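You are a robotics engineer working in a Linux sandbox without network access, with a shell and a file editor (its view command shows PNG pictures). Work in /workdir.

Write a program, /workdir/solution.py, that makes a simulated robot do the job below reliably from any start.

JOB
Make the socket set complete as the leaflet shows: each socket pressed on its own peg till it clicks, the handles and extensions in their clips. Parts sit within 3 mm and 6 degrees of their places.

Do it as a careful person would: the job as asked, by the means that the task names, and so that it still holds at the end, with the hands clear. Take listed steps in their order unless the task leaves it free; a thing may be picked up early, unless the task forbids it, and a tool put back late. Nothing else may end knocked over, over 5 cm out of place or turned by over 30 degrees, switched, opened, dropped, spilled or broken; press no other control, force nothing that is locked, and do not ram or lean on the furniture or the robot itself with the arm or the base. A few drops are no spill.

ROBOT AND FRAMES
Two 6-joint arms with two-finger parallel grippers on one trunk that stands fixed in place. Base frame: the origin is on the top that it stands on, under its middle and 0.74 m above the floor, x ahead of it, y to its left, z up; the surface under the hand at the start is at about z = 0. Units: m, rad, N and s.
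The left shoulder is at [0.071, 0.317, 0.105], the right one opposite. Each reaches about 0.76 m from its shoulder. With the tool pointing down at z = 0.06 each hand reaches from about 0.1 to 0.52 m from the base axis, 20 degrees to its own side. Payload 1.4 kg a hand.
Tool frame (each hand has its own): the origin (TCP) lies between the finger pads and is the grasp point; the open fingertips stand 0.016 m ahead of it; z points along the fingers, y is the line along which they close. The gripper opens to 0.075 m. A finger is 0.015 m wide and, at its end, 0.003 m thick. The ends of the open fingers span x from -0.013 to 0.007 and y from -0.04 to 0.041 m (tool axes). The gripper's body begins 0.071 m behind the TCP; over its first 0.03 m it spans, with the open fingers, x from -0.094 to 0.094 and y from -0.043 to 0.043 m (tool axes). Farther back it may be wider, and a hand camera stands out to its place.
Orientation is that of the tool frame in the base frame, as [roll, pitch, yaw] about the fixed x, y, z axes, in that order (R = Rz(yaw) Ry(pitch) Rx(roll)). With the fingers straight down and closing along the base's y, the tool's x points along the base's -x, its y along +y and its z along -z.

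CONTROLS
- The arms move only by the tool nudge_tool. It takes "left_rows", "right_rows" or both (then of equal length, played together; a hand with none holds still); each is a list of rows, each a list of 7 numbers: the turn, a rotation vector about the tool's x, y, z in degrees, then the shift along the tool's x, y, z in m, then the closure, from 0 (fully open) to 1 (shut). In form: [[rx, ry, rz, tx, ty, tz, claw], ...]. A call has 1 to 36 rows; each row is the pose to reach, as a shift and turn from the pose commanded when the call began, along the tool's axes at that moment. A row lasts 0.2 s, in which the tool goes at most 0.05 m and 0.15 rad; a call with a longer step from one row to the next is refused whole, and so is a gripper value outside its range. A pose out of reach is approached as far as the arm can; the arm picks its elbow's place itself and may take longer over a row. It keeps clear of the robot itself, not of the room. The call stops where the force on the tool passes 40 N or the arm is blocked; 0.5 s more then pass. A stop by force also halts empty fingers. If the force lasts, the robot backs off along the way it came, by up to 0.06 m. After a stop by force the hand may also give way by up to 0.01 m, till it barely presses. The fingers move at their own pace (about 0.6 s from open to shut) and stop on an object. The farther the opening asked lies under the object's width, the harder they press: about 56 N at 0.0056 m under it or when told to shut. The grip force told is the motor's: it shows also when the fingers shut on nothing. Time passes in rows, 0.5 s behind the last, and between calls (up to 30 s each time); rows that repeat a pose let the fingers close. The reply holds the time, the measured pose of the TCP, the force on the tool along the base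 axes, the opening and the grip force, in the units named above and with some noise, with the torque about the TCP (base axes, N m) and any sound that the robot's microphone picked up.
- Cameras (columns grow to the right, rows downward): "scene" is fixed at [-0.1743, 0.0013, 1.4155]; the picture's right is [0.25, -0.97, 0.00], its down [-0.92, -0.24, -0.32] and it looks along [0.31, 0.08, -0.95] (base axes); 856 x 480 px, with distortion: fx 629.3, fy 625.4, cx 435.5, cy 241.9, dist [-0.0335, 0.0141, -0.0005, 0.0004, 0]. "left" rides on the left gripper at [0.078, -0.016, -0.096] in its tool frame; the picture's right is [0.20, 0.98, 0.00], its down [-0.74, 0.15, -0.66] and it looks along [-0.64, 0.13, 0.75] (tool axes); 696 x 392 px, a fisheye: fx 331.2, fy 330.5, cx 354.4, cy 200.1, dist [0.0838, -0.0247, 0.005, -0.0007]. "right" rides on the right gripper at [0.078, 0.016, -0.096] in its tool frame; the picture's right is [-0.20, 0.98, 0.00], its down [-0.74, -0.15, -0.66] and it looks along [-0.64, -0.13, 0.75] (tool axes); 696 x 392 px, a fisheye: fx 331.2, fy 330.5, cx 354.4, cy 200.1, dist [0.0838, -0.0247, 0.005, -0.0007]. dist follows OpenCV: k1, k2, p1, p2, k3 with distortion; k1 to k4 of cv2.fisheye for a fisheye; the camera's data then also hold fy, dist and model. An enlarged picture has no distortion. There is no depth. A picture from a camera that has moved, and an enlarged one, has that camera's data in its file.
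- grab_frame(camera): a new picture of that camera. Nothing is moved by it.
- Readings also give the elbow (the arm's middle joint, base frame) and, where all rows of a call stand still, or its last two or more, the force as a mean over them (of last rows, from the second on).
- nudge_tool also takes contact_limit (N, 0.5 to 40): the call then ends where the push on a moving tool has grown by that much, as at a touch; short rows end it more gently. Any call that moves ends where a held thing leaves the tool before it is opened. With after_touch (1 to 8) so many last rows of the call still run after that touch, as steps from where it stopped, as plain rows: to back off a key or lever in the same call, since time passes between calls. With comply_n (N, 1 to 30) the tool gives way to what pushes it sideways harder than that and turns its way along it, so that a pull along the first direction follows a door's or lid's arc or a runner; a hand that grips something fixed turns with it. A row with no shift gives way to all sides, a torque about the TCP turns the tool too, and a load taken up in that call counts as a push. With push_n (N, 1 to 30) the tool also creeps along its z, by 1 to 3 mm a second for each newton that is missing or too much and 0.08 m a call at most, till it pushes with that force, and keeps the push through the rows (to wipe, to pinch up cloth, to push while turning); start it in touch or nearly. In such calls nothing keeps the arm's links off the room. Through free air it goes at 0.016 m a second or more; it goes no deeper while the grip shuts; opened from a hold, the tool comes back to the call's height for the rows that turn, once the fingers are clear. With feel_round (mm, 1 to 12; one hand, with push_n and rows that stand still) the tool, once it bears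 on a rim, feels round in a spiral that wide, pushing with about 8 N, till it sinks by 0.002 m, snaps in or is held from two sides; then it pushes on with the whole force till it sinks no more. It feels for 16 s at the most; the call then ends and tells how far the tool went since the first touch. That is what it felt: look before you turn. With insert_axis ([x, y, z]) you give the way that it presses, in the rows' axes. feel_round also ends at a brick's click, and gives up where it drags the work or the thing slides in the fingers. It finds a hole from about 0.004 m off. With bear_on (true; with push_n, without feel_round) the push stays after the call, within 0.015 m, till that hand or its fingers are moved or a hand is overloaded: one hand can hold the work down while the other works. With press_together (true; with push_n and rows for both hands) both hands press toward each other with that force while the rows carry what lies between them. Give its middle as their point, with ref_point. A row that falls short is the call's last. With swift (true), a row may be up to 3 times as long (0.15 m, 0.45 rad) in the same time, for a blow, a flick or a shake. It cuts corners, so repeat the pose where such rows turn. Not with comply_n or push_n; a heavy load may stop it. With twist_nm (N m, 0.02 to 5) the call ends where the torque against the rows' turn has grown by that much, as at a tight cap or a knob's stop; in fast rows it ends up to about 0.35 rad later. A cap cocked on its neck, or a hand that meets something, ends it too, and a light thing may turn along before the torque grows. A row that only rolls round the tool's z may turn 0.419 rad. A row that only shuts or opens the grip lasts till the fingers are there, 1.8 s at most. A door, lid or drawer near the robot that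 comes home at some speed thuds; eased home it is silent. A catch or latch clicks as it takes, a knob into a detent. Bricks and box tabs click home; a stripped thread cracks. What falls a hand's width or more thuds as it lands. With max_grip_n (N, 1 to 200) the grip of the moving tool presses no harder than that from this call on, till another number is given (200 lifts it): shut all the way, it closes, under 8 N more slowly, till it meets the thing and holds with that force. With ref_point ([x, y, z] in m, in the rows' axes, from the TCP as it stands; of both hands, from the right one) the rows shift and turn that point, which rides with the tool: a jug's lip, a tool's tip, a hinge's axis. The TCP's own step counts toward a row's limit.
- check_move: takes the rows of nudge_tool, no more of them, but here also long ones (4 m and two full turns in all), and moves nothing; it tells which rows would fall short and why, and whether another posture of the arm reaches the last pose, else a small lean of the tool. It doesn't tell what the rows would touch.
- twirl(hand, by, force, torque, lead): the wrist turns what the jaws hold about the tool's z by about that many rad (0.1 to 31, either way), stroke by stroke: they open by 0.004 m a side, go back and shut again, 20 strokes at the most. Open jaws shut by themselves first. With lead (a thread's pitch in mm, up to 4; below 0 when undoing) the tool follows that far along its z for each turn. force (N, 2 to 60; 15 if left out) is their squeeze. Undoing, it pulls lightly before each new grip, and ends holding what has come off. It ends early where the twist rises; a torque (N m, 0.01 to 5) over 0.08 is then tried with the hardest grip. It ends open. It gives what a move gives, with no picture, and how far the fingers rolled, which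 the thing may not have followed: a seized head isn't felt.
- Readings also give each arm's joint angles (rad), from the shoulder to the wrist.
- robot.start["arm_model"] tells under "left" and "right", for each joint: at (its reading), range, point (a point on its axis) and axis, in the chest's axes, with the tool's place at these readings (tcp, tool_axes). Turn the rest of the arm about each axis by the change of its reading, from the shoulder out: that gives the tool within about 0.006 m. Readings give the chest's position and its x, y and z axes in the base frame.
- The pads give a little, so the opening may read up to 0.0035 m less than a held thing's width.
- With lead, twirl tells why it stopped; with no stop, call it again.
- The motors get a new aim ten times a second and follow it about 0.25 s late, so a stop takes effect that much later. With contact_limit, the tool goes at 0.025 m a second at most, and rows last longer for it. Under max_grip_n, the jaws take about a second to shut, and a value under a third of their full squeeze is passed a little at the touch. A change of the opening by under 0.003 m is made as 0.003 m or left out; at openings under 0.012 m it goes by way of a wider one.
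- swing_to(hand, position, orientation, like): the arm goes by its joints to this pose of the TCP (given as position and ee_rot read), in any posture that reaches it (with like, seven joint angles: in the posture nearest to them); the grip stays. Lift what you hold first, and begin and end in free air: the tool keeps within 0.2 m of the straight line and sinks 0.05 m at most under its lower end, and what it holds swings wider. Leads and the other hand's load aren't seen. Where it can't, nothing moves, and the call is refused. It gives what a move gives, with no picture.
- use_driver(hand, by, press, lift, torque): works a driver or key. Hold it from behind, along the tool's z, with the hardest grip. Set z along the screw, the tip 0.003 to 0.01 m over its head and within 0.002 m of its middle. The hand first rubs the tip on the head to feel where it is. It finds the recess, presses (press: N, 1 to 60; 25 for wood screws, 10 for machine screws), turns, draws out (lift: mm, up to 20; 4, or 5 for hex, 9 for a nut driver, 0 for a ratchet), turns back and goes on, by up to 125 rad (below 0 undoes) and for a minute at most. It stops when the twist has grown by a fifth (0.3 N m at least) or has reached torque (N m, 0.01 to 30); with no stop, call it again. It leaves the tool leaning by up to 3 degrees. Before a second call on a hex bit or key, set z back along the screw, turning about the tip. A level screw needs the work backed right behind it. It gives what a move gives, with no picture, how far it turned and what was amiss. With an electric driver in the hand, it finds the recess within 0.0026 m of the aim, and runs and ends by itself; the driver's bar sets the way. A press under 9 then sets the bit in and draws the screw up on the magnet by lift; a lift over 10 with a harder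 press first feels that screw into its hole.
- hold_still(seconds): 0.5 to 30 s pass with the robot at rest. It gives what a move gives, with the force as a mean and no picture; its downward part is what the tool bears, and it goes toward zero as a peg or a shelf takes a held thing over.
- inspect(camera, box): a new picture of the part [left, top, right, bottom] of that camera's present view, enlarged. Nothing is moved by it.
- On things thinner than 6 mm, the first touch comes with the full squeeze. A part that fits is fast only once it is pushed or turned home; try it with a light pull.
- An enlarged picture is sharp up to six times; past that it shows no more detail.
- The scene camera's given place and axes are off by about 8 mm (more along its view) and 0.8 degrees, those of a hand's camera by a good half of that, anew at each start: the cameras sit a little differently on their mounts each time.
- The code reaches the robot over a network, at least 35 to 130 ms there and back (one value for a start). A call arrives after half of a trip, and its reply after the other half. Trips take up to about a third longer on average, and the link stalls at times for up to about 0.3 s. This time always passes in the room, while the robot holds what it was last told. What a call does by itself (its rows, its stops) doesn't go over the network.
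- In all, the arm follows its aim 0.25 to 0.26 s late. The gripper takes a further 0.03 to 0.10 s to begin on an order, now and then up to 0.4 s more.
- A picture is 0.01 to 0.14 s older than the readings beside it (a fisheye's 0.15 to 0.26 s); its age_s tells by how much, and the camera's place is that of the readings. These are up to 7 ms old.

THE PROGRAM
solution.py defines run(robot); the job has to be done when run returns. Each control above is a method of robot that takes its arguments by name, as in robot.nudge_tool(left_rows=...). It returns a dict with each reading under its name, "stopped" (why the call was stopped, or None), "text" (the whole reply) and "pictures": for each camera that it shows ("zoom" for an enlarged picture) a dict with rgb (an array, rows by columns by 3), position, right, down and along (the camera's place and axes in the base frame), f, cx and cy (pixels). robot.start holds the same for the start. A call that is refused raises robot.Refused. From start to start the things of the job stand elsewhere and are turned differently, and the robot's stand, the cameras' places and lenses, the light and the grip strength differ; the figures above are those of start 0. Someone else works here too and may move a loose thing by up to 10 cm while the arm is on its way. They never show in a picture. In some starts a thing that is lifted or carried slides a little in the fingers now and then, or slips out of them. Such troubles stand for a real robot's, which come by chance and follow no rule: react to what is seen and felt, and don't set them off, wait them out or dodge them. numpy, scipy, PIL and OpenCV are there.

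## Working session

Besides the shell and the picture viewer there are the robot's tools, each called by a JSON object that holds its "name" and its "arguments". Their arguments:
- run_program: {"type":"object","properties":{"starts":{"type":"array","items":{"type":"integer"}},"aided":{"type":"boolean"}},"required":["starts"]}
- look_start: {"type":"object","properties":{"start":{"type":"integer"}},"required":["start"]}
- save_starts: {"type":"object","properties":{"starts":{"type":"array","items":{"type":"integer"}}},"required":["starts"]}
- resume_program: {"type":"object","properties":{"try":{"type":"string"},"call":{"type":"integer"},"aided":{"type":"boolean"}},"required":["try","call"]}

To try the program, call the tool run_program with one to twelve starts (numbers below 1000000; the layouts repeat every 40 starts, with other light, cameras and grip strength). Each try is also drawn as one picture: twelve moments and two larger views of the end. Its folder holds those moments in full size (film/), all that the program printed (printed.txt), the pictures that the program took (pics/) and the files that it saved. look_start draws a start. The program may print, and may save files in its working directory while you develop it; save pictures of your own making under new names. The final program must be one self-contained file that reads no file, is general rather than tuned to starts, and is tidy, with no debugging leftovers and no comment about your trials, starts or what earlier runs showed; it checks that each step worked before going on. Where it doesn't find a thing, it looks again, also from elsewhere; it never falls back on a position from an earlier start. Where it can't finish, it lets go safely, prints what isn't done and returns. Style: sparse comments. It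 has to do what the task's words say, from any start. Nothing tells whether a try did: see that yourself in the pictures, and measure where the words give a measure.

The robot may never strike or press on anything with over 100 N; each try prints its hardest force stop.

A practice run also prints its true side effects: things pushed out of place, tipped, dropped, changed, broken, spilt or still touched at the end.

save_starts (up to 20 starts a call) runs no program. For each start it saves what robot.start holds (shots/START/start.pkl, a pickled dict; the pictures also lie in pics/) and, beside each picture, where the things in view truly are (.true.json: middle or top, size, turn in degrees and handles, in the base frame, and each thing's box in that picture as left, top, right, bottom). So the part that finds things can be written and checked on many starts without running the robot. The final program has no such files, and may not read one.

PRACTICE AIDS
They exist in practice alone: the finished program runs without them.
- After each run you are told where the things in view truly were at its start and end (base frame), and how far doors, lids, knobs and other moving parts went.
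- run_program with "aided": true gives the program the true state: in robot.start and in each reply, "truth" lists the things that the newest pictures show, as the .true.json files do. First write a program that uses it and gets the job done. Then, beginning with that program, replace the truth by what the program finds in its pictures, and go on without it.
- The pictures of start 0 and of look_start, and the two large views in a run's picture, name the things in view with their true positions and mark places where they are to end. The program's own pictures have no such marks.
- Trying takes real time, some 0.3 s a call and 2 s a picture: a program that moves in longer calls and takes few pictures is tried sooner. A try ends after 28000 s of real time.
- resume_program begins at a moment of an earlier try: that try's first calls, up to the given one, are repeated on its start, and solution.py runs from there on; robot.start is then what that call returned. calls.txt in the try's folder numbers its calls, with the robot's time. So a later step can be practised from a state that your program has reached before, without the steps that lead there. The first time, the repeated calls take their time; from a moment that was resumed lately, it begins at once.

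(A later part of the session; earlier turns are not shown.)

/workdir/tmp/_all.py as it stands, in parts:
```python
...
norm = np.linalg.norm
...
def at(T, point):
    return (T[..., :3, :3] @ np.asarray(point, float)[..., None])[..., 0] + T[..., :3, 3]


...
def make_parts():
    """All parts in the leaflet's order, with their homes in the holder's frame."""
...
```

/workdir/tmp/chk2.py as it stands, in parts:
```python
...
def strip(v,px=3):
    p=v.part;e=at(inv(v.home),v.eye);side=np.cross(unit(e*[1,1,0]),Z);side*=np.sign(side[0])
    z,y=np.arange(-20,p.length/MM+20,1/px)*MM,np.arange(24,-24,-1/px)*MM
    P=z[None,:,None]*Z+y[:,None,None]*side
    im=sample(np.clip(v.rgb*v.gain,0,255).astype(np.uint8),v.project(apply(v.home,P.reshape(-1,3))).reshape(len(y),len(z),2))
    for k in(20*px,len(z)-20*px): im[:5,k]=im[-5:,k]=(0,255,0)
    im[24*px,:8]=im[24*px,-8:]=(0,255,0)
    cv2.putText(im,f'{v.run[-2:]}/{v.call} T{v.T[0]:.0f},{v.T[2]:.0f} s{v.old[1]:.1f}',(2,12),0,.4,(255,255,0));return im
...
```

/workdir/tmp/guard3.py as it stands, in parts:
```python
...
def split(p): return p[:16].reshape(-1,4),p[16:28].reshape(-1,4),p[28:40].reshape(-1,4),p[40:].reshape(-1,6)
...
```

View /workdir/tmp/a.png

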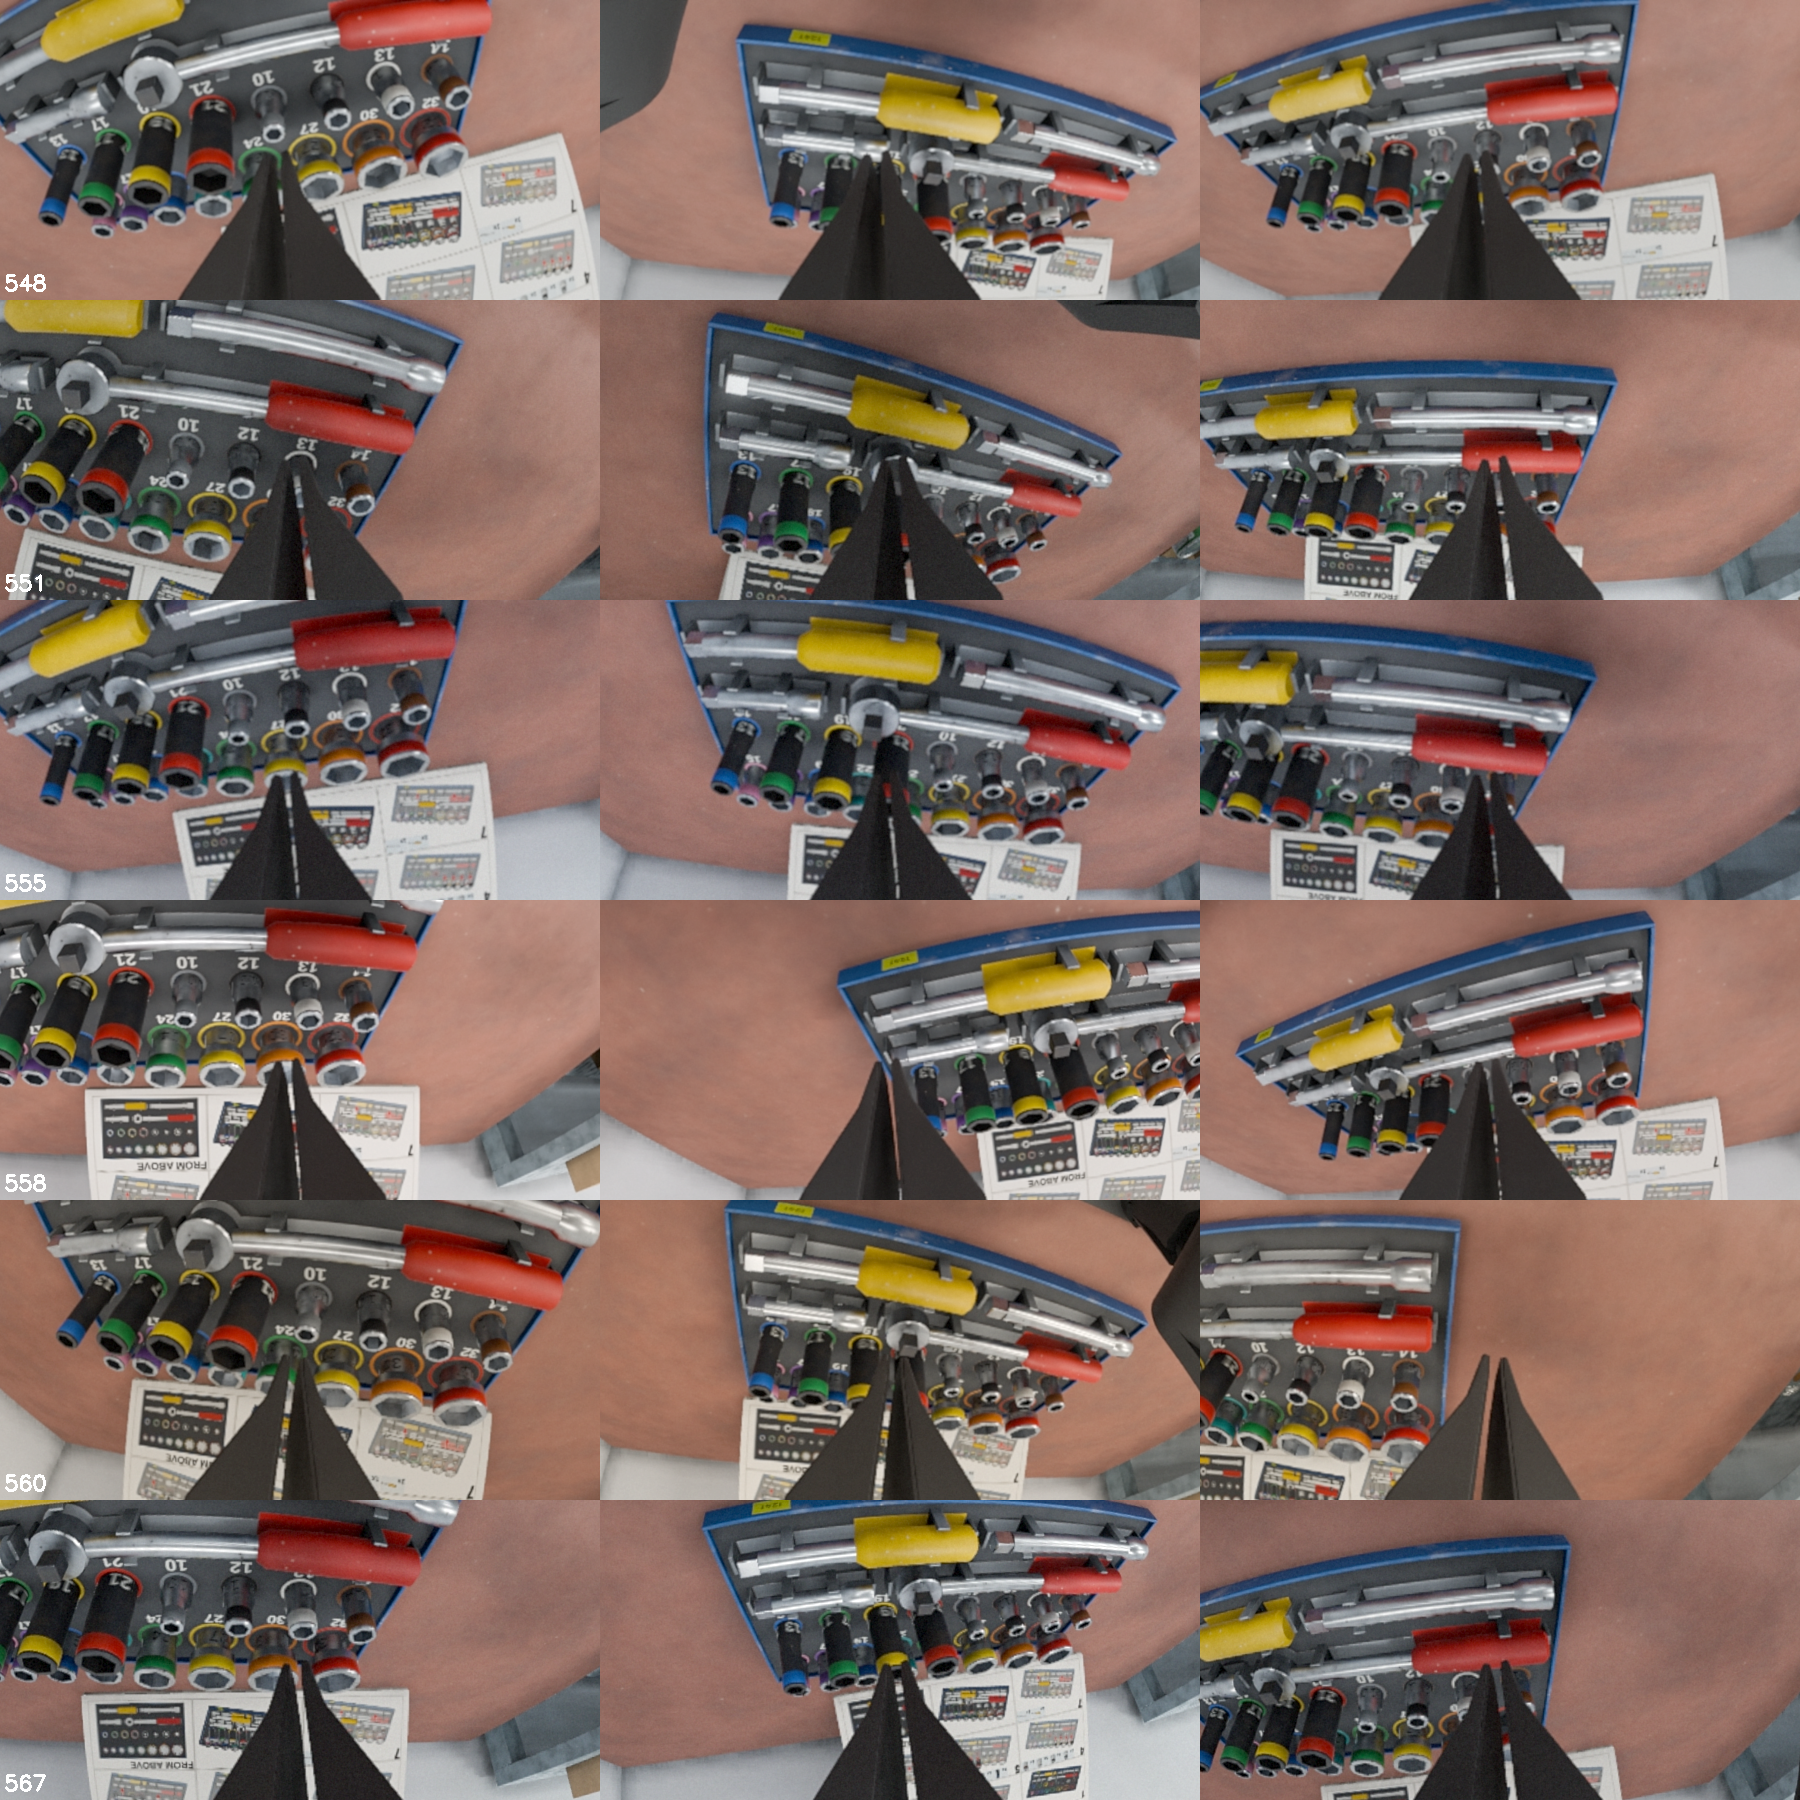

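```bash
cd /workdir && ls runs/066_start560; grep -n "#" solution.py | grep -v -- "-----"; cat src/f_world.py | sed -n 1,300p
```

```text
calls.txt
film
film.png
pics
printed.txt
solution.py
124:# How the parts' surfaces look, from deep shade to full light.
157:    stray: bool = False  # not resting on the table in its ordinary way
158:    roll: float = 0.0  # about its axis, which only matters for the ratchet
160:    missing: bool = False  # looked for in vain
716:    # Spread of the errors: twist of the base, joint offsets, twist of the camera's mount.
784:    # -- seeing
815:    # -- moving
999:# Spheres of the links as joint frame, x, y, z and radius.
1058:# The side wall, the back wall and the workbench, as the middles of cubes 2 m wide.
1072:        self.tried_grasps = []  # on dropped parts; one that has failed is not repeated
1232:# The solid pieces of a mount, as ranges of width and height within its box.
1281:    # A grey socket differs from the plate only by being a little lighter.
1319:        # Steel mirrors its surroundings, except where it mirrors the sky.
1401:TIGHT = -10  # merits below this are of grasps that may brush something
1402:WEDGED = -23  # below this, a seated neighbour is taken off to make room
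1419:    hold: np.ndarray  # the part's pose in the tool's frame
1543:    rest: np.ndarray = None  # the part's pose at the end, if that is not its home
1912:        # Its neighbours can hide a part from this view, so one that was found anew at the same place is taken on trust.
# ---------------------------------------------------------------- clearance and routes

def hand_spheres(opening):
    """The gripper as rows of x, y, z and radius in the tool's frame."""
    rows = []
    for z in (16, 10, 4, -2, -10, -20, -30, -42, -54):
        back = np.interp(z, [-54, -49, -39, -20, 1, 16], [-97, -80, -60, -40, -20, -6])
        thick = np.interp(z, [-54, -30, -10, 16], [22, 14, 7, 3])
        for x in np.linspace(back, 7, int((7 - back) / (7 if z > -15 else 16)) + 2):
            rows += [(x, side * (opening / 2 / MM + y), z, 0) for side in (-1, 1) for y in (0, thick)]
    rows += [(x, y, -78, 16) for x in np.linspace(-86, 0, 6) for y in np.linspace(-34, 34, 5)]
    rows += [(x, y, -108, 21) for x in (30, 58, 86) for y in (-18, 18)]
    rows += [(-44, 0, z, 32) for z in (-110, -140, -170)]
    return np.array(rows) * MM


def outlines(view, solids):
    """The outlines of convex solids, given by their points, that lie before the camera."""
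    return [cv2.convexHull((view.project(points) + 0.5).clip(-5e3, 5e3).astype(np.int32))
            for points in solids if ((points - view.eye) @ view.pose[:3, 2]).min() > 0]


def silhouette(view, solids, grow):
    mask = np.zeros(view.size[::-1], np.uint8)
    for polygon in outlines(view, solids):
        cv2.fillConvexPoly(mask, polygon, 1)
    return cv2.dilate(mask, np.ones((2 * grow + 1,) * 2, np.uint8)) > 0


def hand_cover(view):
    """The pixels of a hand camera's view that its own fingers cover, and the picture's border."""
    points = hand_spheres(view.opening)[:, :3]
    solids = [points[(side * points[:, 1] > 0) & (points[:, 2] > low) & (points[:, 2] < high)]
              for side in (-1, 1) for low, high in ((-0.021, 0.02), (-0.06, -0.019))]
    solids.append(grid([-0.09, 0.007], np.linspace(-0.045, 0.045, 5), [-0.064, -0.075]))
    mask = silhouette(view, [apply(view.tool, solid) for solid in solids], 4)
    return np.pad(mask[3:-3, 3:-3], 3, constant_values=True)


def cylinder(radius, heights):
    return on_side(range(0, 360, 20), radius, heights)


def part_solids(part, pose):
    """The part as short cylinders, each with its colour."""
    return [(colour, apply(pose, cylinder(r, z))) for z0, z1, r, colour in part.sections
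            for ends in [np.linspace(z0, z1, int((z1 - z0) / 0.04) + 2)] for z in zip(ends, ends[1:])]


def tiles(pose, low, high, heights):
    """A flat box in pieces that are small enough to stay convex in a fisheye's picture."""
    counts = np.ceil((high - low) / 0.065)
    size = (high - low) / counts
    return [apply(pose, grid([x, x + size[0]], [y, y + size[1]], heights)) for x, y in low + grid(*map(np.arange, counts)) * size]


def part_surface(part):
    return np.array([(r * np.cos(a), r * np.sin(a), z) for z0, z1, r, _ in part.sections
                     for z, a in grid(np.linspace(z0, z1, int((z1 - z0) / 0.015) + 2), np.arange(8) * np.pi / 4)])


# Spheres of the links as joint frame, x, y, z and radius.
LINK_SPHERES = ([(1, 0, 0, z, 40) for z in range(120, 240, 36)] + [(2, 0, 0, 0, 64), (2, -48, 0, 0, 54)]
                + [(2, -60, 0, z, 36) for z in range(40, 220, 42)]
                + [(3, 0, 0, 0, 44), (3, 0, 0, 74, 38), (3, -38, 0, 74, 40), (3, -72, 0, 74, 40)])
LINK_RADII = np.array([row[4] for row in LINK_SPHERES]) * MM


def link_centres(arm, q):
    frames = [arm.base @ frame for frame in joint_frames(q + arm.errors[6:12])[:4]]
    return np.stack([at(frames[j], np.array(p) * MM) for j, *p, _ in LINK_SPHERES], -2)


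def gaps(points, centres, radii):
    """Distance from each point to the nearest of the spheres."""
    squares = (points ** 2).sum(-1)[..., None] + (centres ** 2).sum(-1)[:, None] - 2 * points @ centres.swapaxes(1, 2)
    return (np.sqrt(np.maximum(squares, 0)) - radii).min(-1)


@dataclass
class Obstacle:
    """A box, or a cylinder about z, given by its middle's pose and half sizes, and the room to leave around it."""
    pose: np.ndarray
    half: np.ndarray
    room: float

    def distance(self, points):
        local = abs((points - self.pose[:3, 3]) @ self.pose[:3, :3])
        if len(self.half) == 2:
            local = np.stack([np.hypot(local[..., 0], local[..., 1]), local[..., 2]], -1)
        beyond = local - self.half
        return norm(np.maximum(beyond, 0), axis=-1) + np.minimum(beyond.max(-1), 0) - self.room


def part_obstacles(part, pose, room):
    return [Obstacle(pose @ shift(Z * (z0 + z1) / 2), np.array([r, (z1 - z0) / 2]), room)
            for z0, z1, r, _ in part.sections]


def rounded_box(x, z, *sizes):
    return Obstacle(shift([x * MM, 0, z * MM]), np.multiply(sizes[:3], MM), sizes[3] * MM)


def guard_slack(arm, q, opening, load):
    """Room from the hand and its load to the feet and upper arms, as the robot's guard reckons it; the other arm is parked."""
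    y = opening / 2 / MM
    half = np.array([(-1, y - 2, -3, 15), (-35, y - 3, -59, 32), (0, y + 16, -55, 14),
                     (-55, 31, -77, 17), (-5, 38, -75, 9), (-47, 6, -177, 32)])
    spheres = np.vstack([np.vstack([half, half * [1, -1, 1, 1], (84, -19 * arm.side, -112, 18), (73, 0, -111, 3)]) * MM, load])
    own = apply(forward(q), spheres[:, :3])
    distances = []
    for points, joints, spare in ((own, q, 5 * MM), (own + Y * 2 * arm.read_base[1, 3], arm.parking, 25 * MM)):
        turned = apply(inv(joint_frames(joints)[1]), points)
        distances += [rounded_box(-3, -77, 20, 83, 24, 21).distance(points) - spare,
                      rounded_box(-9, 22, 8, 0, 23, 46).distance(turned) - spare,
                      rounded_box(-15, 115, 30, 9, 144, 18).distance(turned) - spare]
    return (distances - spheres[:, 3]).min((0, 2))


TABLE = np.array([[-0.04, -0.6], [0.66, 0.6]])
# The side wall, the back wall and the workbench, as the middles of cubes 2 m wide.
SURROUNDINGS = np.array([[0, -1.61, 0], [1.68, 0, 0], [1.2, 1.65, -0.8]])
PARKED_HAND = np.array([(x, 0, z) for x in (-0.06, 0, 0.06) for z in (-0.02, -0.09)])


class World:
    """What is known to stand where."""

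    def __init__(self, arms):
        self.arms = arms
        self.parts = make_parts()
        self.holder = None
        self.table_middle = None
        self.leaflet = None
        self.tried_grasps = []  # on dropped parts; one that has failed is not repeated

    def home(self, part):
        return self.holder @ part.home

    @property
    def pole(self):
        return np.mean([(a.base @ inv(a.read_base))[:3, 3] for a in self.arms], 0) * [1, 1, 0]

    @property
    def columns(self):
        return [self.pole] + [arm.base[:3, 3] * [1, 1, 0] for arm in self.arms]

    @property
    def table(self):
        """The robot's base frame, moved sideways to the middle of the table."""
        stand = shift(self.pole) @ about(Z, np.mean([arm.errors[5] for arm in self.arms]))
        return stand @ shift(Y * at(inv(stand), self.table_middle))

    def fixtures(self):
        """Tall things, which the whole arm has to avoid."""
        foot, width = self.holder @ shift(Y * (HOLDER_HALF[1] - 0.01)), 0.7
        if self.leaflet is not None:
            foot, width = self.leaflet, LEAFLET_SIZE[0]
        sheet = foot @ about(X, LEAFLET_LEAN) @ shift([0, LEAFLET_SIZE[1] / 2, -0.08])
        return [Obstacle(sheet, np.r_[width / 2, LEAFLET_SIZE[1] / 2, 0.08], 0.01),
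                Obstacle(shift(self.pole), np.array([0.05, 0.06]), 0.0),
                Obstacle(shift(self.pole) @ about(Y, -0.18), np.array([0.038, 1.0]), 0.0),
                *(Obstacle(pose, np.ones(3), 0.0) for pose in self.table @ shift(SURROUNDINGS))]

    def obstacles(self, without=(), wary=False):
        """Low things, which only the hand can meet. If wary, a part that is missing may stand anywhere."""
        floor = TALLEST * (wary and any(part.pose is None for part in self.parts))
        found = [Obstacle(shift(Z * (floor - 1)), np.ones(3), -4 * MM),
                 Obstacle(self.holder @ shift(Z * PLATE / 2), np.r_[HOLDER_HALF, PLATE / 2], -2 * MM)]
        for a in self.arms:
            foot = shift(a.base[:3, 3] * [1, 1, 0])
            found += [Obstacle(foot, np.array([0.042, 0.1]), 0.0), Obstacle(foot, np.array([0.037, 0.102, 0.003]), -4 * MM)]
        for part in self.parts:
            if part.pose is not None and part not in without:
                found += part_obstacles(part, part.pose, 0.0 if part.seated else 2 * MM)
            found += [Obstacle(self.holder @ shift(middle), half, 0.0) for middle, half in part.mounts]
        return found

    def slack(self, arm, q, opening, without=(), wary=False):
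        """Least distance from the arm at each of the joint poses q to anything else, up to 0.05 m."""
        load = np.pad(apply(arm.hold, part_surface(arm.held)), ((0, 0), (0, 1))) if arm.held else np.zeros((0, 4))
        spheres = np.vstack([hand_spheres(opening), load])
        tools = arm.pose_for(q)
        points, radii = apply(tools, spheres[:, :3]), spheres[:, 3]
        least = np.full(len(q), 0.05)
        fixtures = self.fixtures()
        obstacles = fixtures + self.obstacles([*without, arm.held], wary)
        for group in (spheres[:, 2] < -0.025, spheres[:, 2] >= -0.025):
            some, sizes = points[:, group], radii[group]
            middles = some.mean(1)
            extent = (norm(some[0] - middles[0], axis=1) + sizes).max()
            for obstacle in obstacles:
                near = obstacle.distance(middles) - extent < least
                if near.any():
                    least[near] = np.minimum(least[near], (obstacle.distance(some[near]) - sizes).min(1))
        links = link_centres(arm, q)
        for fixture in fixtures:
            least = np.minimum(least, (fixture.distance(links) - LINK_RADII).min(1))
        outer = (radii > 0) | (np.arange(len(radii)) % 7 == 0)
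        mine, sizes = points[:, outer], radii[outer]
        least = np.minimum(least, guard_slack(arm, q, opening, load))
        other = next(a for a in self.arms if a is not arm)
        theirs = np.vstack([link_centres(other, other.parking), apply(other.pose_for(other.parking), PARKED_HAND)])
        mine, sizes = np.concatenate([mine, links], 1), np.r_[sizes, LINK_RADII]
        least = np.minimum(least, (gaps(mine, theirs[None], 0.065) - sizes).min(1))
        for refused in arm.refused:
            least[abs(q - refused).max(1) < 0.06] = -0.01
        return least

    def neighbours(self, part, pose, reach, seated=False):
        """The loose or else the seated parts within reach of this one at the given pose, nearest first."""
        points = apply(pose, np.vstack([part_surface(part), part_surface(part) * Z]))
        gap = {other: min(thing.distance(points).min() for thing in part_obstacles(other, other.pose, 0))
               for other in self.parts if other is not part and other.pose is not None and other.seated == seated}
        return sorted((other for other in gap if gap[other] < reach), key=gap.get)

    def spots(self, centre=None, radius=2.0):
        """Points of the table in front of the leaflet, within a circle."""
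        spots = grid(np.arange(-0.03, 0.66, 0.004), self.table_middle[1] + np.arange(-0.6, 0.6, 0.004), [0])
        spots = spots[(abs(apply(inv(self.leaflet), spots)[:, :2] - [0, 0.09]) > [LEAFLET_SIZE[0] / 2, 0.09]).any(1)]
        return spots if centre is None else spots[norm((spots - centre)[:, :2], axis=1) < radius]

    def free(self, spots):
        """Those of the spots on which nothing is known to stand."""
        free = (abs(apply(inv(self.holder), spots)[:, :2]) > HOLDER_HALF).any(1)
        for part in self.parts:
            if part.pose is not None and not part.seated:
                for thing in part_obstacles(part, part.pose, 6 * MM):
                    free &= thing.distance(spots + Z * thing.pose[2, 3]) > 0
        return spots[free]

    def hidden(self, eyes, points):
        """Whether the robot's columns or the leaflet lie between each eye and each point."""
        rays = (points - eyes[:, None])[..., :2]
        hidden = np.zeros(rays.shape[:2], bool)
        for column in self.columns:
            to_column = (column - eyes)[:, None, :2]
            share = np.clip((to_column * rays).sum(-1) / (rays * rays).sum(-1), 0, 1)
            hidden |= norm(to_column - share[..., None] * rays, axis=-1) < 0.065
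        if self.leaflet is not None:
            to_sheet = inv(self.leaflet @ about(X, LEAFLET_LEAN))
            a, b = apply(to_sheet, eyes)[:, None], apply(to_sheet, points)[None]
            crossing = a + (b - a) * (a[..., 2:] / (a[..., 2:] - b[..., 2:] + 1e-9))
            hidden |= (a[..., 2] * b[..., 2] < 0) & (abs(crossing[..., 0]) < LEAFLET_SIZE[0] / 2)
        return hidden

    def route(self, arm, goal, opening, rng, margin=0.018):
        """Joint waypoints to the goal that keep clear of everything."""
        start = arm.joints

        def slack(q):
            return self.slack(arm, q, max(opening, arm.width if arm.held else arm.opening), wary=True)

        ends = slack(np.array([start, goal]))

        def clear(a, b):
            q = np.linspace(a, b, int(abs(b - a).max() / 0.06) + 2)
            tools = arm.pose_for(q)[:, :3, 3]
            need = margin
            for end, room in zip((start, goal), ends):
                need = np.minimum(need, room - 0.002 + 0.2 * norm(tools - arm.pose_for(end)[:3, 3], axis=1))
            return bool((slack(q) > need).all())

        if clear(start, goal):
            return [goal]
        for rise in (0.02, 0.04, 0.065, 0.1):
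            a, b = (q - np.eye(6)[1] * rise / norm(forward(q)[:2, 3]) for q in (start, goal))
            if min(joint_room(a), joint_room(b)) > 0.03 and clear(a, b) and clear(start, a) and clear(b, goal):
                return [a, b, goal]
        vias = start + np.clip(rng.uniform(-0.3, 1.3, (500, 1)), 0, 1) * (goal - start)
        vias[:, 1:5] += rng.random((500, 1)) * (arm.parking - vias)[:, 1:5]
        vias += rng.normal(0, 1, (500, 6)) * rng.uniform(0.02, 0.4, (500, 1))
        vias = vias[(joint_room(vias) > 0.05) & (abs(vias[:, 1:4].sum(1) - np.pi) < 0.9)]
        vias = vias[slack(vias) > margin]
        vias = vias[np.argsort(norm(vias - start, axis=1) + norm(vias - goal, axis=1))]
        outward, inward = [], []
        for via in vias:
            first, last = clear(start, via), clear(via, goal)
            if first and last:
                return [via, goal]
            outward += [via] * first
            inward += [via] * last
            pairs = [(via, q) for q in inward[-6:]] * first + [(q, via) for q in outward[-6:]] * last
            for pair in pairs:
                if clear(*pair):
                    return [*pair, goal]
        if margin > 0.008:
            return self.route(arm, goal, opening, rng, 0.6 * margin)
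        raise Trouble(f'no clear route for the {arm.hand} arm')
```

```bash
cd /workdir && cat > tmp/meas.py <<'P'
import sys;sys.path[:0]=['/workdir']
import numpy as np, solution as S
parts={p.name:p for p in S.make_parts()}
names=['ratchet handle','short extension','long extension','spinner handle']+[c+' socket' for c in 'red orange yellow green teal blue purple pink brown white black'.split()]
home=np.array([S.at(parts[n].home,S.Z*parts[n].length/2)[:2] for n in names])*1e3
def check(tag,holder,text):
    P=np.array(text.split(),float).reshape(-1,2);A=np.vstack([home[4:],[0,0]]);B=np.vstack([P[4:],holder])
    a,b=A-A.mean(0),B-B.mean(0);t=np.arctan2((a[:,0]*b[:,1]-a[:,1]*b[:,0]).sum(),(a*b).sum())
    R=np.array([[np.cos(t),-np.sin(t)],[np.sin(t),np.cos(t)]]);e=np.linalg.norm((home-A.mean(0))@R.T+B.mean(0)-P,axis=1)
    print(tag,'yaw %.1f'%np.degrees(t),'tools',e[:4].round(1),'sockets max %.1f'%e[4:].max())
for l in sys.stdin:
    if l.strip():
        v=l.split();check(v[0],[float(v[1]),float(v[2])],' '.join(v[3:]))
P
python tmp/meas.py <<'E'
522 300 -267 253 -216 280 -393 203 -191 230 -365 355 -106 363 -159 370 -209 377 -255 383 -298 389 -338 395 -374 400 -408 291 -114 298 -157 304 -200
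525 269 176 232 233 228 53 187 268 183 91 350 325 349 271 348 221 347 174 346 131 345 91 344 54 343 20 286 328 285 284 284 241
529 279 181 238 235 248 56 191 266 200 90 349 335 352 281 355 231 357 184 359 141 361 101 363 64 365 30 285 333 288 290 290 247
533 339 83 300 139 300 -41 255 172 254 -4 417 233 417 179 417 129 417 82 416 39 416 -2 416 -38 416 -73 353 235 353 191 353 148
539 303 185 261 240 269 61 216 271 223 95 375 339 377 285 379 235 381 188 383 145 384 105 386 68 387 34 311 338 313 294 314 251
544 359 180 322 238 317 58 278 272 273 96 441 329 440 275 439 224 437 178 436 135 435 95 434 58 433 23 377 332 376 288 375 245
548 287 -112 255 -52 237 -230 212 -17 195 -191 380 30 375 -24 370 -74 365 -121 360 -164 356 -204 352 -240 349 -274 317 37 312 -6 308 -49
551 309 -232 271 -176 270 -356 226 -142 225 -318 388 -82 388 -135 388 -186 387 -233 387 -276 387 -316 387 -353 386 -387 324 -80 324 -123 323 -167
555 302 -211 268 -152 254 -330 225 -115 211 -290 392 -67 387 -121 384 -171 379 -218 376 -261 373 -301 370 -337 367 -371 328 -61 324 -104 321 -147
558 336 -12 293 42 305 -137 247 71 258 -104 404 143 407 89 410 39 413 -8 416 -51 419 -91 421 -128 424 -162 340 140 342 97 345 54
560 267 187 233 247 217 69 191 284 175 108 358 330 354 276 349 226 344 180 340 137 337 97 334 60 331 26 294 337 290 294 286 251
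567 313 -25 273 30 279 -149 226 62 232 -114 386 128 388 74 390 24 391 -23 393 -66 394 -106 395 -143 396 -177 322 127 324 84 325 41
E
```

```text
522 yaw -81.5 tools [1.7 1.6 0.9 0.7] sockets max 0.5
525 yaw -91.3 tools [0.6 0.2 1.7 0.7] sockets max 0.5
529 yaw -87.1 tools [1.  1.1 1.4 1.2] sockets max 0.7
533 yaw -90.3 tools [1.1 0.  0.6 0.7] sockets max 1.0
539 yaw -87.7 tools [2.  1.3 0.9 0.8] sockets max 0.5
544 yaw -91.5 tools [1.6 1.1 1.4 1.2] sockets max 0.9
548 yaw -95.9 tools [1.3 1.6 1.4 0.5] sockets max 0.6
551 yaw -90.3 tools [0.6 0.7 1.2 1.2] sockets max 0.6
555 yaw -94.6 tools [0.9 1.4 1.3 1.7] sockets max 0.8
558 yaw -86.3 tools [1.9 1.6 1.2 1.5] sockets max 0.9
560 yaw -95.1 tools [1.7 2.1 1.6 0.9] sockets max 1.0
567 yaw -88.1 tools [1.  1.  1.6 1.4] sockets max 0.5
```

{"name": "run_program", "arguments": {"starts": [601,604,606,611,612,614]}}

```text
start 601: the program ran to its end; ended at 1675 s after 819 calls; force stops 0; side effects: none; picture: runs/067_start601/film.png
truly, at the start (base frame, m): socket holder middle [0.294, -0.106, 0.018], turned -93.0 degrees; ratchet handle middle [0.389, 0.334, 0.017], turned 7.0 degrees; short extension middle [0.362, -0.453, 0.01], turned -116.0 degrees; long extension middle [0.361, -0.583, 0.009], turned 21.0 degrees; spinner handle middle [0.456, 0.196, 0.013], turned -108.0 degrees; red-banded socket middle [0.17, 0.132, 0.021], turned -83.0 degrees; orange-banded socket middle [0.099, -0.489, 0.021], turned 5.0 degrees; yellow-banded socket middle [0.284, 0.192, 0.021], turned 77.0 degrees; green-banded socket middle [0.29, -0.434, 0.021], turned 62.0 degrees; teal-banded socket middle [0.371, 0.267, 0.019], turned -113.0 degrees; blue-banded socket middle [0.223, -0.352, 0.019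], turned -89.0 degrees; purple-banded socket middle [0.173, 0.262, 0.019], turned -19.0 degrees; pink-banded socket middle [0.451, -0.257, 0.019], turned 148.0 degrees; brown-banded socket middle [0.101, 0.134, 0.019], turned -30.0 degrees; white-banded socket middle [0.162, -0.386, 0.019], turned -26.0 degrees; black-banded socket middle [0.279, 0.244, 0.019], turned 91.0 degrees
truly, at the end (base frame, m): socket holder middle [0.294, -0.106, 0.018], turned -93.0 degrees; ratchet handle middle [0.258, -0.048, 0.036], turned -93.0 degrees; short extension middle [0.25, -0.227, 0.031], turned -93.0 degrees; long extension middle [0.214, -0.013, 0.031], turned -93.0 degrees; spinner handle middle [0.206, -0.188, 0.031], turned -94.0 degrees; red-banded socket middle [0.379, 0.041, 0.033], turned -42.0 degrees; orange-banded socket middle [0.377, -0.013, 0.033], turned 148.0 degrees; yellow-banded socket middle [0.374, -0.063, 0.033], turned 31.0 degrees; green-banded socket middle [0.372, -0.11, 0.033], turned 147.0 degrees; teal-banded socket middle [0.37, -0.153, 0.031], turned 161.0 degrees; blue-banded socket middle [0.368, -0.193, 0.031], turned 36.0 degrees; purple-banded socket middle [0.366, -0.23, 0.031], turned -124.0 degrees; pink-banded socket middle [0.364, -0.264, 0.031], turned 22.0 degrees; brown-banded socket middle [0.316, 0.045, 0.031], turned -64.0 degrees; white-banded socket middle [0.313, 0.002, 0.031], turned 92.0 degrees; black-banded socket middle [0.311, -0.041, 0.031], turned 56.0 degrees
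Setback: the red socket slipped out of the left hand.
Setback: the red socket slipped out of the left hand.
Setback: missed the red socket.
The set is complete.

start 604: the program ran to its end; ended at 1335 s after 696 calls; force stops 0; side effects: none; picture: runs/067_start604/film.png
truly, at the start (base frame, m): socket holder middle [0.287, 0.199, 0.018], turned -90.0 degrees; ratchet handle middle [0.438, 0.655, 0.017], turned 8.0 degrees; short extension middle [0.351, -0.189, 0.01], turned -91.0 degrees; long extension middle [0.272, -0.29, 0.009], turned 3.0 degrees; spinner handle middle [0.525, 0.398, 0.013], turned -125.0 degrees; red-banded socket middle [0.153, 0.443, 0.021], turned -99.0 degrees; orange-banded socket middle [0.123, -0.104, 0.021], turned -15.0 degrees; yellow-banded socket middle [0.217, 0.42, 0.021], turned 84.0 degrees; green-banded socket middle [0.285, -0.112, 0.021], turned 61.0 degrees; teal-banded socket middle [0.473, 0.53, 0.019], turned -158.0 degrees; blue-banded socket middle [0.125, -0.004, 0.019], turned -62.0 degrees; purple-banded socket middle [0.278, 0.61, 0.019], turned -45.0 degrees; pink-banded socket middle [0.391, -0.029, 0.019], turned 137.0 degrees; brown-banded socket middle [0.159, 0.518, 0.019], turned -44.0 degrees; white-banded socket middle [0.21, -0.085, 0.019], turned -34.0 degrees; black-banded socket middle [0.308, 0.543, 0.019], turned 126.0 degrees
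truly, at the end (base frame, m): socket holder middle [0.287, 0.199, 0.018], turned -90.0 degrees; ratchet handle middle [0.248, 0.255, 0.036], turned -90.0 degrees; short extension middle [0.249, 0.076, 0.031], turned -90.0 degrees; long extension middle [0.204, 0.288, 0.031], turned -90.0 degrees; spinner handle middle [0.203, 0.112, 0.031], turned -90.0 degrees; red-banded socket middle [0.365, 0.349, 0.033], turned -157.0 degrees; orange-banded socket middle [0.365, 0.296, 0.033], turned 5.0 degrees; yellow-banded socket middle [0.365, 0.245, 0.033], turned -26.0 degrees; green-banded socket middle [0.365, 0.198, 0.033], turned 51.0 degrees; teal-banded socket middle [0.365, 0.155, 0.031], turned 103.0 degrees; blue-banded socket middle [0.365, 0.115, 0.031], turned -71.0 degrees; purple-banded socket middle [0.365, 0.078, 0.031], turned -175.0 degrees; pink-banded socket middle [0.365, 0.044, 0.031], turned 127.0 degrees; brown-banded socket middle [0.301, 0.351, 0.031], turned -93.0 degrees; white-banded socket middle [0.301, 0.307, 0.031], turned 36.0 degrees; black-banded socket middle [0.301, 0.264, 0.031], turned 76.0 degrees
Setback: the spinner handle is no longer where it was.
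Setback: the spinner handle slipped out of the left hand.
The set is complete.

start 606: the program ran to its end; ended at 1103 s after 597 calls; force stops 0; side effects: none; picture: runs/067_start606/film.png
truly, at the start (base frame, m): socket holder middle [0.353, -0.017, 0.018], turned -93.0 degrees; ratchet handle middle [0.414, 0.456, 0.017], turned 12.0 degrees; short extension middle [0.451, -0.349, 0.01], turned -57.0 degrees; long extension middle [0.21, -0.444, 0.009], turned 8.0 degrees; spinner handle middle [0.449, 0.3, 0.013], turned -96.0 degrees; red-banded socket middle [0.193, 0.221, 0.021], turned -60.0 degrees; orange-banded socket middle [0.156, -0.382, 0.021], turned -2.0 degrees; yellow-banded socket middle [0.291, 0.296, 0.021], turned 80.0 degrees; green-banded socket middle [0.291, -0.317, 0.021], turned 68.0 degrees; teal-banded socket middle [0.38, 0.349, 0.019], turned -125.0 degrees; blue-banded socket middle [0.168, -0.15, 0.019], turned -51.0 degrees; purple-banded socket middle [0.214, 0.371, 0.019], turned -35.0 degrees; pink-banded socket middle [0.359, -0.252, 0.019], turned 167.0 degrees; brown-banded socket middle [0.239, 0.303, 0.019], turned -62.0 degrees; white-banded socket middle [0.186, -0.215, 0.019], turned -38.0 degrees; black-banded socket middle [0.36, 0.292, 0.019], turned 93.0 degrees
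truly, at the end (base frame, m): socket holder middle [0.353, -0.017, 0.018], turned -93.0 degrees; ratchet handle middle [0.316, 0.041, 0.036], turned -93.0 degrees; short extension middle [0.308, -0.139, 0.031], turned -93.0 degrees; long extension middle [0.274, 0.077, 0.031], turned -93.0 degrees; spinner handle middle [0.264, -0.099, 0.031], turned -93.0 degrees; red-banded socket middle [0.439, 0.129, 0.033], turned -74.0 degrees; orange-banded socket middle [0.436, 0.075, 0.033], turned -37.0 degrees; yellow-banded socket middle [0.433, 0.025, 0.033], turned 6.0 degrees; green-banded socket middle [0.43, -0.022, 0.033], turned 134.0 degrees; teal-banded socket middle [0.428, -0.065, 0.031], turned 130.0 degrees; blue-banded socket middle [0.426, -0.105, 0.031], turned -6.0 degrees; purple-banded socket middle [0.424, -0.142, 0.031], turned -130.0 degrees; pink-banded socket middle [0.422, -0.176, 0.031], turned -127.0 degrees; brown-banded socket middle [0.375, 0.134, 0.031], turned -96.0 degrees; white-banded socket middle [0.372, 0.09, 0.031], turned 21.0 degrees; black-banded socket middle [0.37, 0.047, 0.031], turned 49.0 degrees
The set is complete.

start 611: the program ran to its end; ended at 1232 s after 671 calls; force stops 0; side effects: none; picture: runs/067_start611/film.png
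truly, at the start (base frame, m): socket holder middle [0.286, -0.222, 0.018], turned -90.0 degrees; ratchet handle middle [0.402, 0.241, 0.017], turned -13.0 degrees; short extension middle [0.363, -0.553, 0.01], turned -100.0 degrees; long extension middle [0.319, -0.677, 0.009], turned -2.0 degrees; spinner handle middle [0.497, 0.035, 0.013], turned -58.0 degrees; red-banded socket middle [0.102, -0.048, 0.021], turned -121.0 degrees; orange-banded socket middle [0.112, -0.496, 0.021], turned 19.0 degrees; yellow-banded socket middle [0.178, 0.009, 0.021], turned 34.0 degrees; green-banded socket middle [0.291, -0.536, 0.021], turned 71.0 degrees; teal-banded socket middle [0.359, 0.15, 0.019], turned -123.0 degrees; blue-banded socket middle [0.213, -0.467, 0.019], turned -88.0 degrees; purple-banded socket middle [0.175, 0.172, 0.019], turned 4.0 degrees; pink-banded socket middle [0.362, -0.457, 0.019], turned 121.0 degrees; brown-banded socket middle [0.193, 0.088, 0.019], turned -26.0 degrees; white-banded socket middle [0.232, -0.544, 0.019], turned -53.0 degrees; black-banded socket middle [0.25, 0.152, 0.019], turned 126.0 degrees
truly, at the end (base frame, m): socket holder middle [0.286, -0.222, 0.018], turned -90.0 degrees; ratchet handle middle [0.248, -0.166, 0.036], turned -90.0 degrees; short extension middle [0.248, -0.345, 0.031], turned -91.0 degrees; long extension middle [0.202, -0.133, 0.031], turned -90.0 degrees; spinner handle middle [0.202, -0.309, 0.031], turned -90.0 degrees; red-banded socket middle [0.365, -0.072, 0.033], turned -81.0 degrees; orange-banded socket middle [0.364, -0.126, 0.033], turned 168.0 degrees; yellow-banded socket middle [0.364, -0.176, 0.033], turned 34.0 degrees; green-banded socket middle [0.364, -0.223, 0.033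], turned -170.0 degrees; teal-banded socket middle [0.364, -0.267, 0.031], turned -94.0 degrees; blue-banded socket middle [0.364, -0.306, 0.031], turned -40.0 degrees; purple-banded socket middle [0.364, -0.343, 0.031], turned -16.0 degrees; pink-banded socket middle [0.364, -0.377, 0.031], turned 81.0 degrees; brown-banded socket middle [0.3, -0.07, 0.031], turned -27.0 degrees; white-banded socket middle [0.3, -0.114, 0.031], turned 37.0 degrees; black-banded socket middle [0.3, -0.157, 0.031], turned 98.0 degrees
Setback: the spinner handle is no longer where it was.
The set is complete.

start 612: the program ran to its end; ended at 1580 s after 778 calls; force stops 0; side effects: none; picture: runs/067_start612/film.png
truly, at the start (base frame, m): socket holder middle [0.288, 0.084, 0.018], turned -87.0 degrees; ratchet handle middle [0.264, 0.569, 0.017], turned 1.0 degrees; short extension middle [0.348, -0.236, 0.01], turned -82.0 degrees; long extension middle [0.319, -0.367, 0.009], turned -16.0 degrees; spinner handle middle [0.401, 0.398, 0.013], turned -90.0 degrees; red-banded socket middle [0.153, 0.314, 0.021], turned -91.0 degrees; orange-banded socket middle [0.175, -0.294, 0.021], turned -22.0 degrees; yellow-banded socket middle [0.276, 0.388, 0.021], turned 103.0 degrees; green-banded socket middle [0.287, -0.234, 0.021], turned 74.0 degrees; teal-banded socket middle [0.335, 0.473, 0.019], turned -135.0 degrees; blue-banded socket middle [0.083, -0.076, 0.019], turned -67.0 degrees; purple-banded socket middle [0.152, 0.418, 0.019], turned 9.0 degrees; pink-banded socket middle [0.39, -0.149, 0.019], turned 156.0 degrees; brown-banded socket middle [0.218, 0.399, 0.019], turned -54.0 degrees; white-banded socket middle [0.133, -0.156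, 0.019], turned -71.0 degrees; black-banded socket middle [0.219, 0.472, 0.019], turned 74.0 degrees
truly, at the end (base frame, m): socket holder middle [0.288, 0.084, 0.018], turned -87.0 degrees; ratchet handle middle [0.246, 0.138, 0.036], turned -87.0 degrees; short extension middle [0.256, -0.042, 0.031], turned -86.0 degrees; long extension middle [0.2, 0.169, 0.031], turned -87.0 degrees; spinner handle middle [0.209, -0.007, 0.031], turned -86.0 degrees; red-banded socket middle [0.357, 0.239, 0.033], turned -84.0 degrees; orange-banded socket middle [0.36, 0.185, 0.033], turned 118.0 degrees; yellow-banded socket middle [0.363, 0.134, 0.033], turned 27.0 degrees; green-banded socket middle [0.365, 0.088, 0.033], turned 137.0 degrees; teal-banded socket middle [0.368, 0.045, 0.031], turned 139.0 degrees; blue-banded socket middle [0.37, 0.005, 0.031], turned -43.0 degrees; purple-banded socket middle [0.372, -0.032, 0.031], turned -141.0 degrees; pink-banded socket middle [0.374, -0.066, 0.031], turned -129.0 degrees; brown-banded socket middle [0.293, 0.237, 0.031], turned -110.0 degrees; white-banded socket middle [0.296, 0.193, 0.031], turned -18.0 degrees; black-banded socket middle [0.298, 0.15, 0.031], turned -3.0 degrees
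Setback: the red socket slipped out of the left hand.
Setback: the red socket slipped out of the left hand.
Setback: the red socket slipped out of the left hand.
The set is complete.

start 614: the program ran to its end; ended at 1054 s after 559 calls; force stops 0; side effects: none; picture: runs/067_start614/film.png
truly, at the start (base frame, m): socket holder middle [0.342, 0.175, 0.018], turned -88.0 degrees; ratchet handle middle [0.329, 0.66, 0.017], turned 9.0 degrees; short extension middle [0.44, -0.115, 0.01], turned -121.0 degrees; long extension middle [0.374, -0.275, 0.009], turned 13.0 degrees; spinner handle middle [0.453, 0.501, 0.013], turned -75.0 degrees; red-banded socket middle [0.17, 0.38, 0.021], turned -101.0 degrees; orange-banded socket middle [0.151, -0.063, 0.021], turned 7.0 degrees; yellow-banded socket middle [0.278, 0.488, 0.021], turned 70.0 degrees; green-banded socket middle [0.279, -0.13, 0.021], turned 67.0 degrees; teal-banded socket middle [0.371, 0.54, 0.019], turned -148.0 degrees; blue-banded socket middle [0.108, 0.048, 0.019], turned -116.0 degrees; purple-banded socket middle [0.109, 0.478, 0.019], turned -35.0 degrees; pink-banded socket middle [0.263, -0.045, 0.019], turned 155.0 degrees; brown-banded socket middle [0.169, 0.513, 0.019], turned -67.0 degrees; white-banded socket middle [0.227, -0.155, 0.019], turned -67.0 degrees; black-banded socket middle [0.283, 0.551, 0.019], turned 105.0 degrees
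truly, at the end (base frame, m): socket holder middle [0.342, 0.175, 0.018], turned -88.0 degrees; ratchet handle middle [0.302, 0.23, 0.036], turned -89.0 degrees; short extension middle [0.307, 0.05, 0.031], turned -88.0 degrees; long extension middle [0.256, 0.262, 0.031], turned -88.0 degrees; spinner handle middle [0.262, 0.086, 0.031], turned -88.0 degrees; red-banded socket middle [0.416, 0.328, 0.033], turned -166.0 degrees; orange-banded socket middle [0.417, 0.274, 0.033], turned 33.0 degrees; yellow-banded socket middle [0.419, 0.223, 0.033], turned -18.0 degrees; green-banded socket middle [0.42, 0.177, 0.033], turned 65.0 degrees; teal-banded socket middle [0.421, 0.133, 0.031], turned 119.0 degrees; blue-banded socket middle [0.422, 0.093, 0.031], turned -90.0 degrees; purple-banded socket middle [0.424, 0.057, 0.031], turned 179.0 degrees; pink-banded socket middle [0.425, 0.023, 0.031], turned 154.0 degrees; brown-banded socket middle [0.352, 0.327, 0.031], turned -121.0 degrees; white-banded socket middle [0.354, 0.284, 0.032], turned 12.0 degrees; black-banded socket middle [0.354, 0.24, 0.031], turned 51.0 degrees
Setback: the yellow socket slipped out of the left hand.
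The set is complete.
```

```bash
cd /workdir && python - <<'P'
import cv2,glob,numpy as np
rows=[]
for s in (601,604,606,611,612,614):
    fs=sorted(glob.glob(f'runs/067_start{s}/pics/*.png'),key=lambda f:int(f.split('/')[-1].split('_')[0]))
    fs=[f for f in fs if 'zoom' not in f and 'scene' not in f][-4:]
    ims=[np.uint8(255*(cv2.imread(f)/255)**.75)[:300,60:660].copy() for f in (fs[1],fs[2],fs[3])]
    cv2.putText(ims[0],str(s),(4,290),0,.7,(255,255,255),2)
    rows.append(np.hstack(ims))
cv2.imwrite('tmp/a.png',np.vstack(rows))
P
python tmp/meas.py <<'E'
601 294 -106 258 -48 250 -227 214 -13 206 -188 379 41 377 -13 374 -63 372 -110 370 -153 368 -193 366 -230 364 -264 316 45 313 2 311 -41
604 287 199 248 255 249 76 204 288 203 112 365 349 365 296 365 245 365 198 365 155 365 115 365 78 365 44 301 351 301 307 301 264
606 353 -17 316 41 308 -139 274 77 264 -99 439 129 436 75 433 25 430 -22 428 -65 426 -105 424 -142 422 -176 375 134 372 90 370 47
611 286 -222 248 -166 248 -345 202 -133 202 -309 365 -72 364 -126 364 -176 364 -223 364 -267 364 -306 364 -343 364 -377 300 -70 300 -114 300 -157
612 288 84 246 138 256 -42 200 169 209 -7 357 239 360 185 363 134 365 88 368 45 370 5 372 -32 374 -66 293 237 296 193 298 150
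614 342 175 302 230 307 50 256 262 262 86 416 328 417 274 419 223 420 177 421 133 422 93 424 57 425 23 352 327 354 284 354 240
E
python - <<'P'
import itertools
for s in (601,612):
    L=[l.split() for l in open(f'/workdir/runs/067_start{s}/calls.txt')]
    z=[int(l[0]) for l in L if l[3]=='inspect'][0]
    print(s,'first inspect',z, ''.join({'nudge_tool':'n','grab_frame':'g','swing_to':'S','inspect':'I'}[l[3]] if int(l[0])%20 else '|'+l[0]+'|' for l in L[70:z+5]))
P
```

```text
601 yaw -92.8 tools [1.  0.5 0.6 1.2] sockets max 0.5
604 yaw -90.0 tools [1.4 1.1 1.4 1. ] sockets max 0.6
606 yaw -93.2 tools [1.9 0.3 1.5 1.2] sockets max 0.6
611 yaw -90.1 tools [0.9 1.1 1.  1. ] sockets max 0.8
612 yaw -86.9 tools [0.9 0.6 1.8 1.2] sockets max 0.7
614 yaw -88.4 tools [1.1 0.7 1.3 1.8] sockets max 0.9
601 first inspect 386 ngngngngn|80|ngngngngngngnnSngng|100|gngngngngngnngngngn|120|ngnnnnnnnSngngngngn|140|ngngngngngngngnnnnn|160|SngnSngngngngngngng|180|gngngngngngngngngng|200|gngngnnnnnnnnnngngn|220|ngngngnSngngnSngngn|240|ngnnnnnnnnnngngngng|260|gngnnSngngngngnSngn|280|nnnnngngngngngngnSn|300|ngngngnSngngnnnnnnn|320|nngngngngngngngngng|340|gngnnnnnnnnnnngngng|360|gngnSngngngngngnnSn|380|nnnnnIngnnn
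612 first inspect 315 gngngngng|80|ngnnSngngngngngngng|100|gngngngngngngngngnn|120|nnnnnnngnnnnnSngngn|140|ngngngnngngngngngnn|160|nnnnnnngngngngngngn|180|ngngngnnnnnnnnnnnng|200|gngngngngngngngngng|220|nnnnnnnnnnngngngngn|240|ngngngngngngnnnnnSn|260|ngngngngngngngngngn|280|nnnnnnSngngngngngng|300|gngngngngnnnnnIngnn|320|
```

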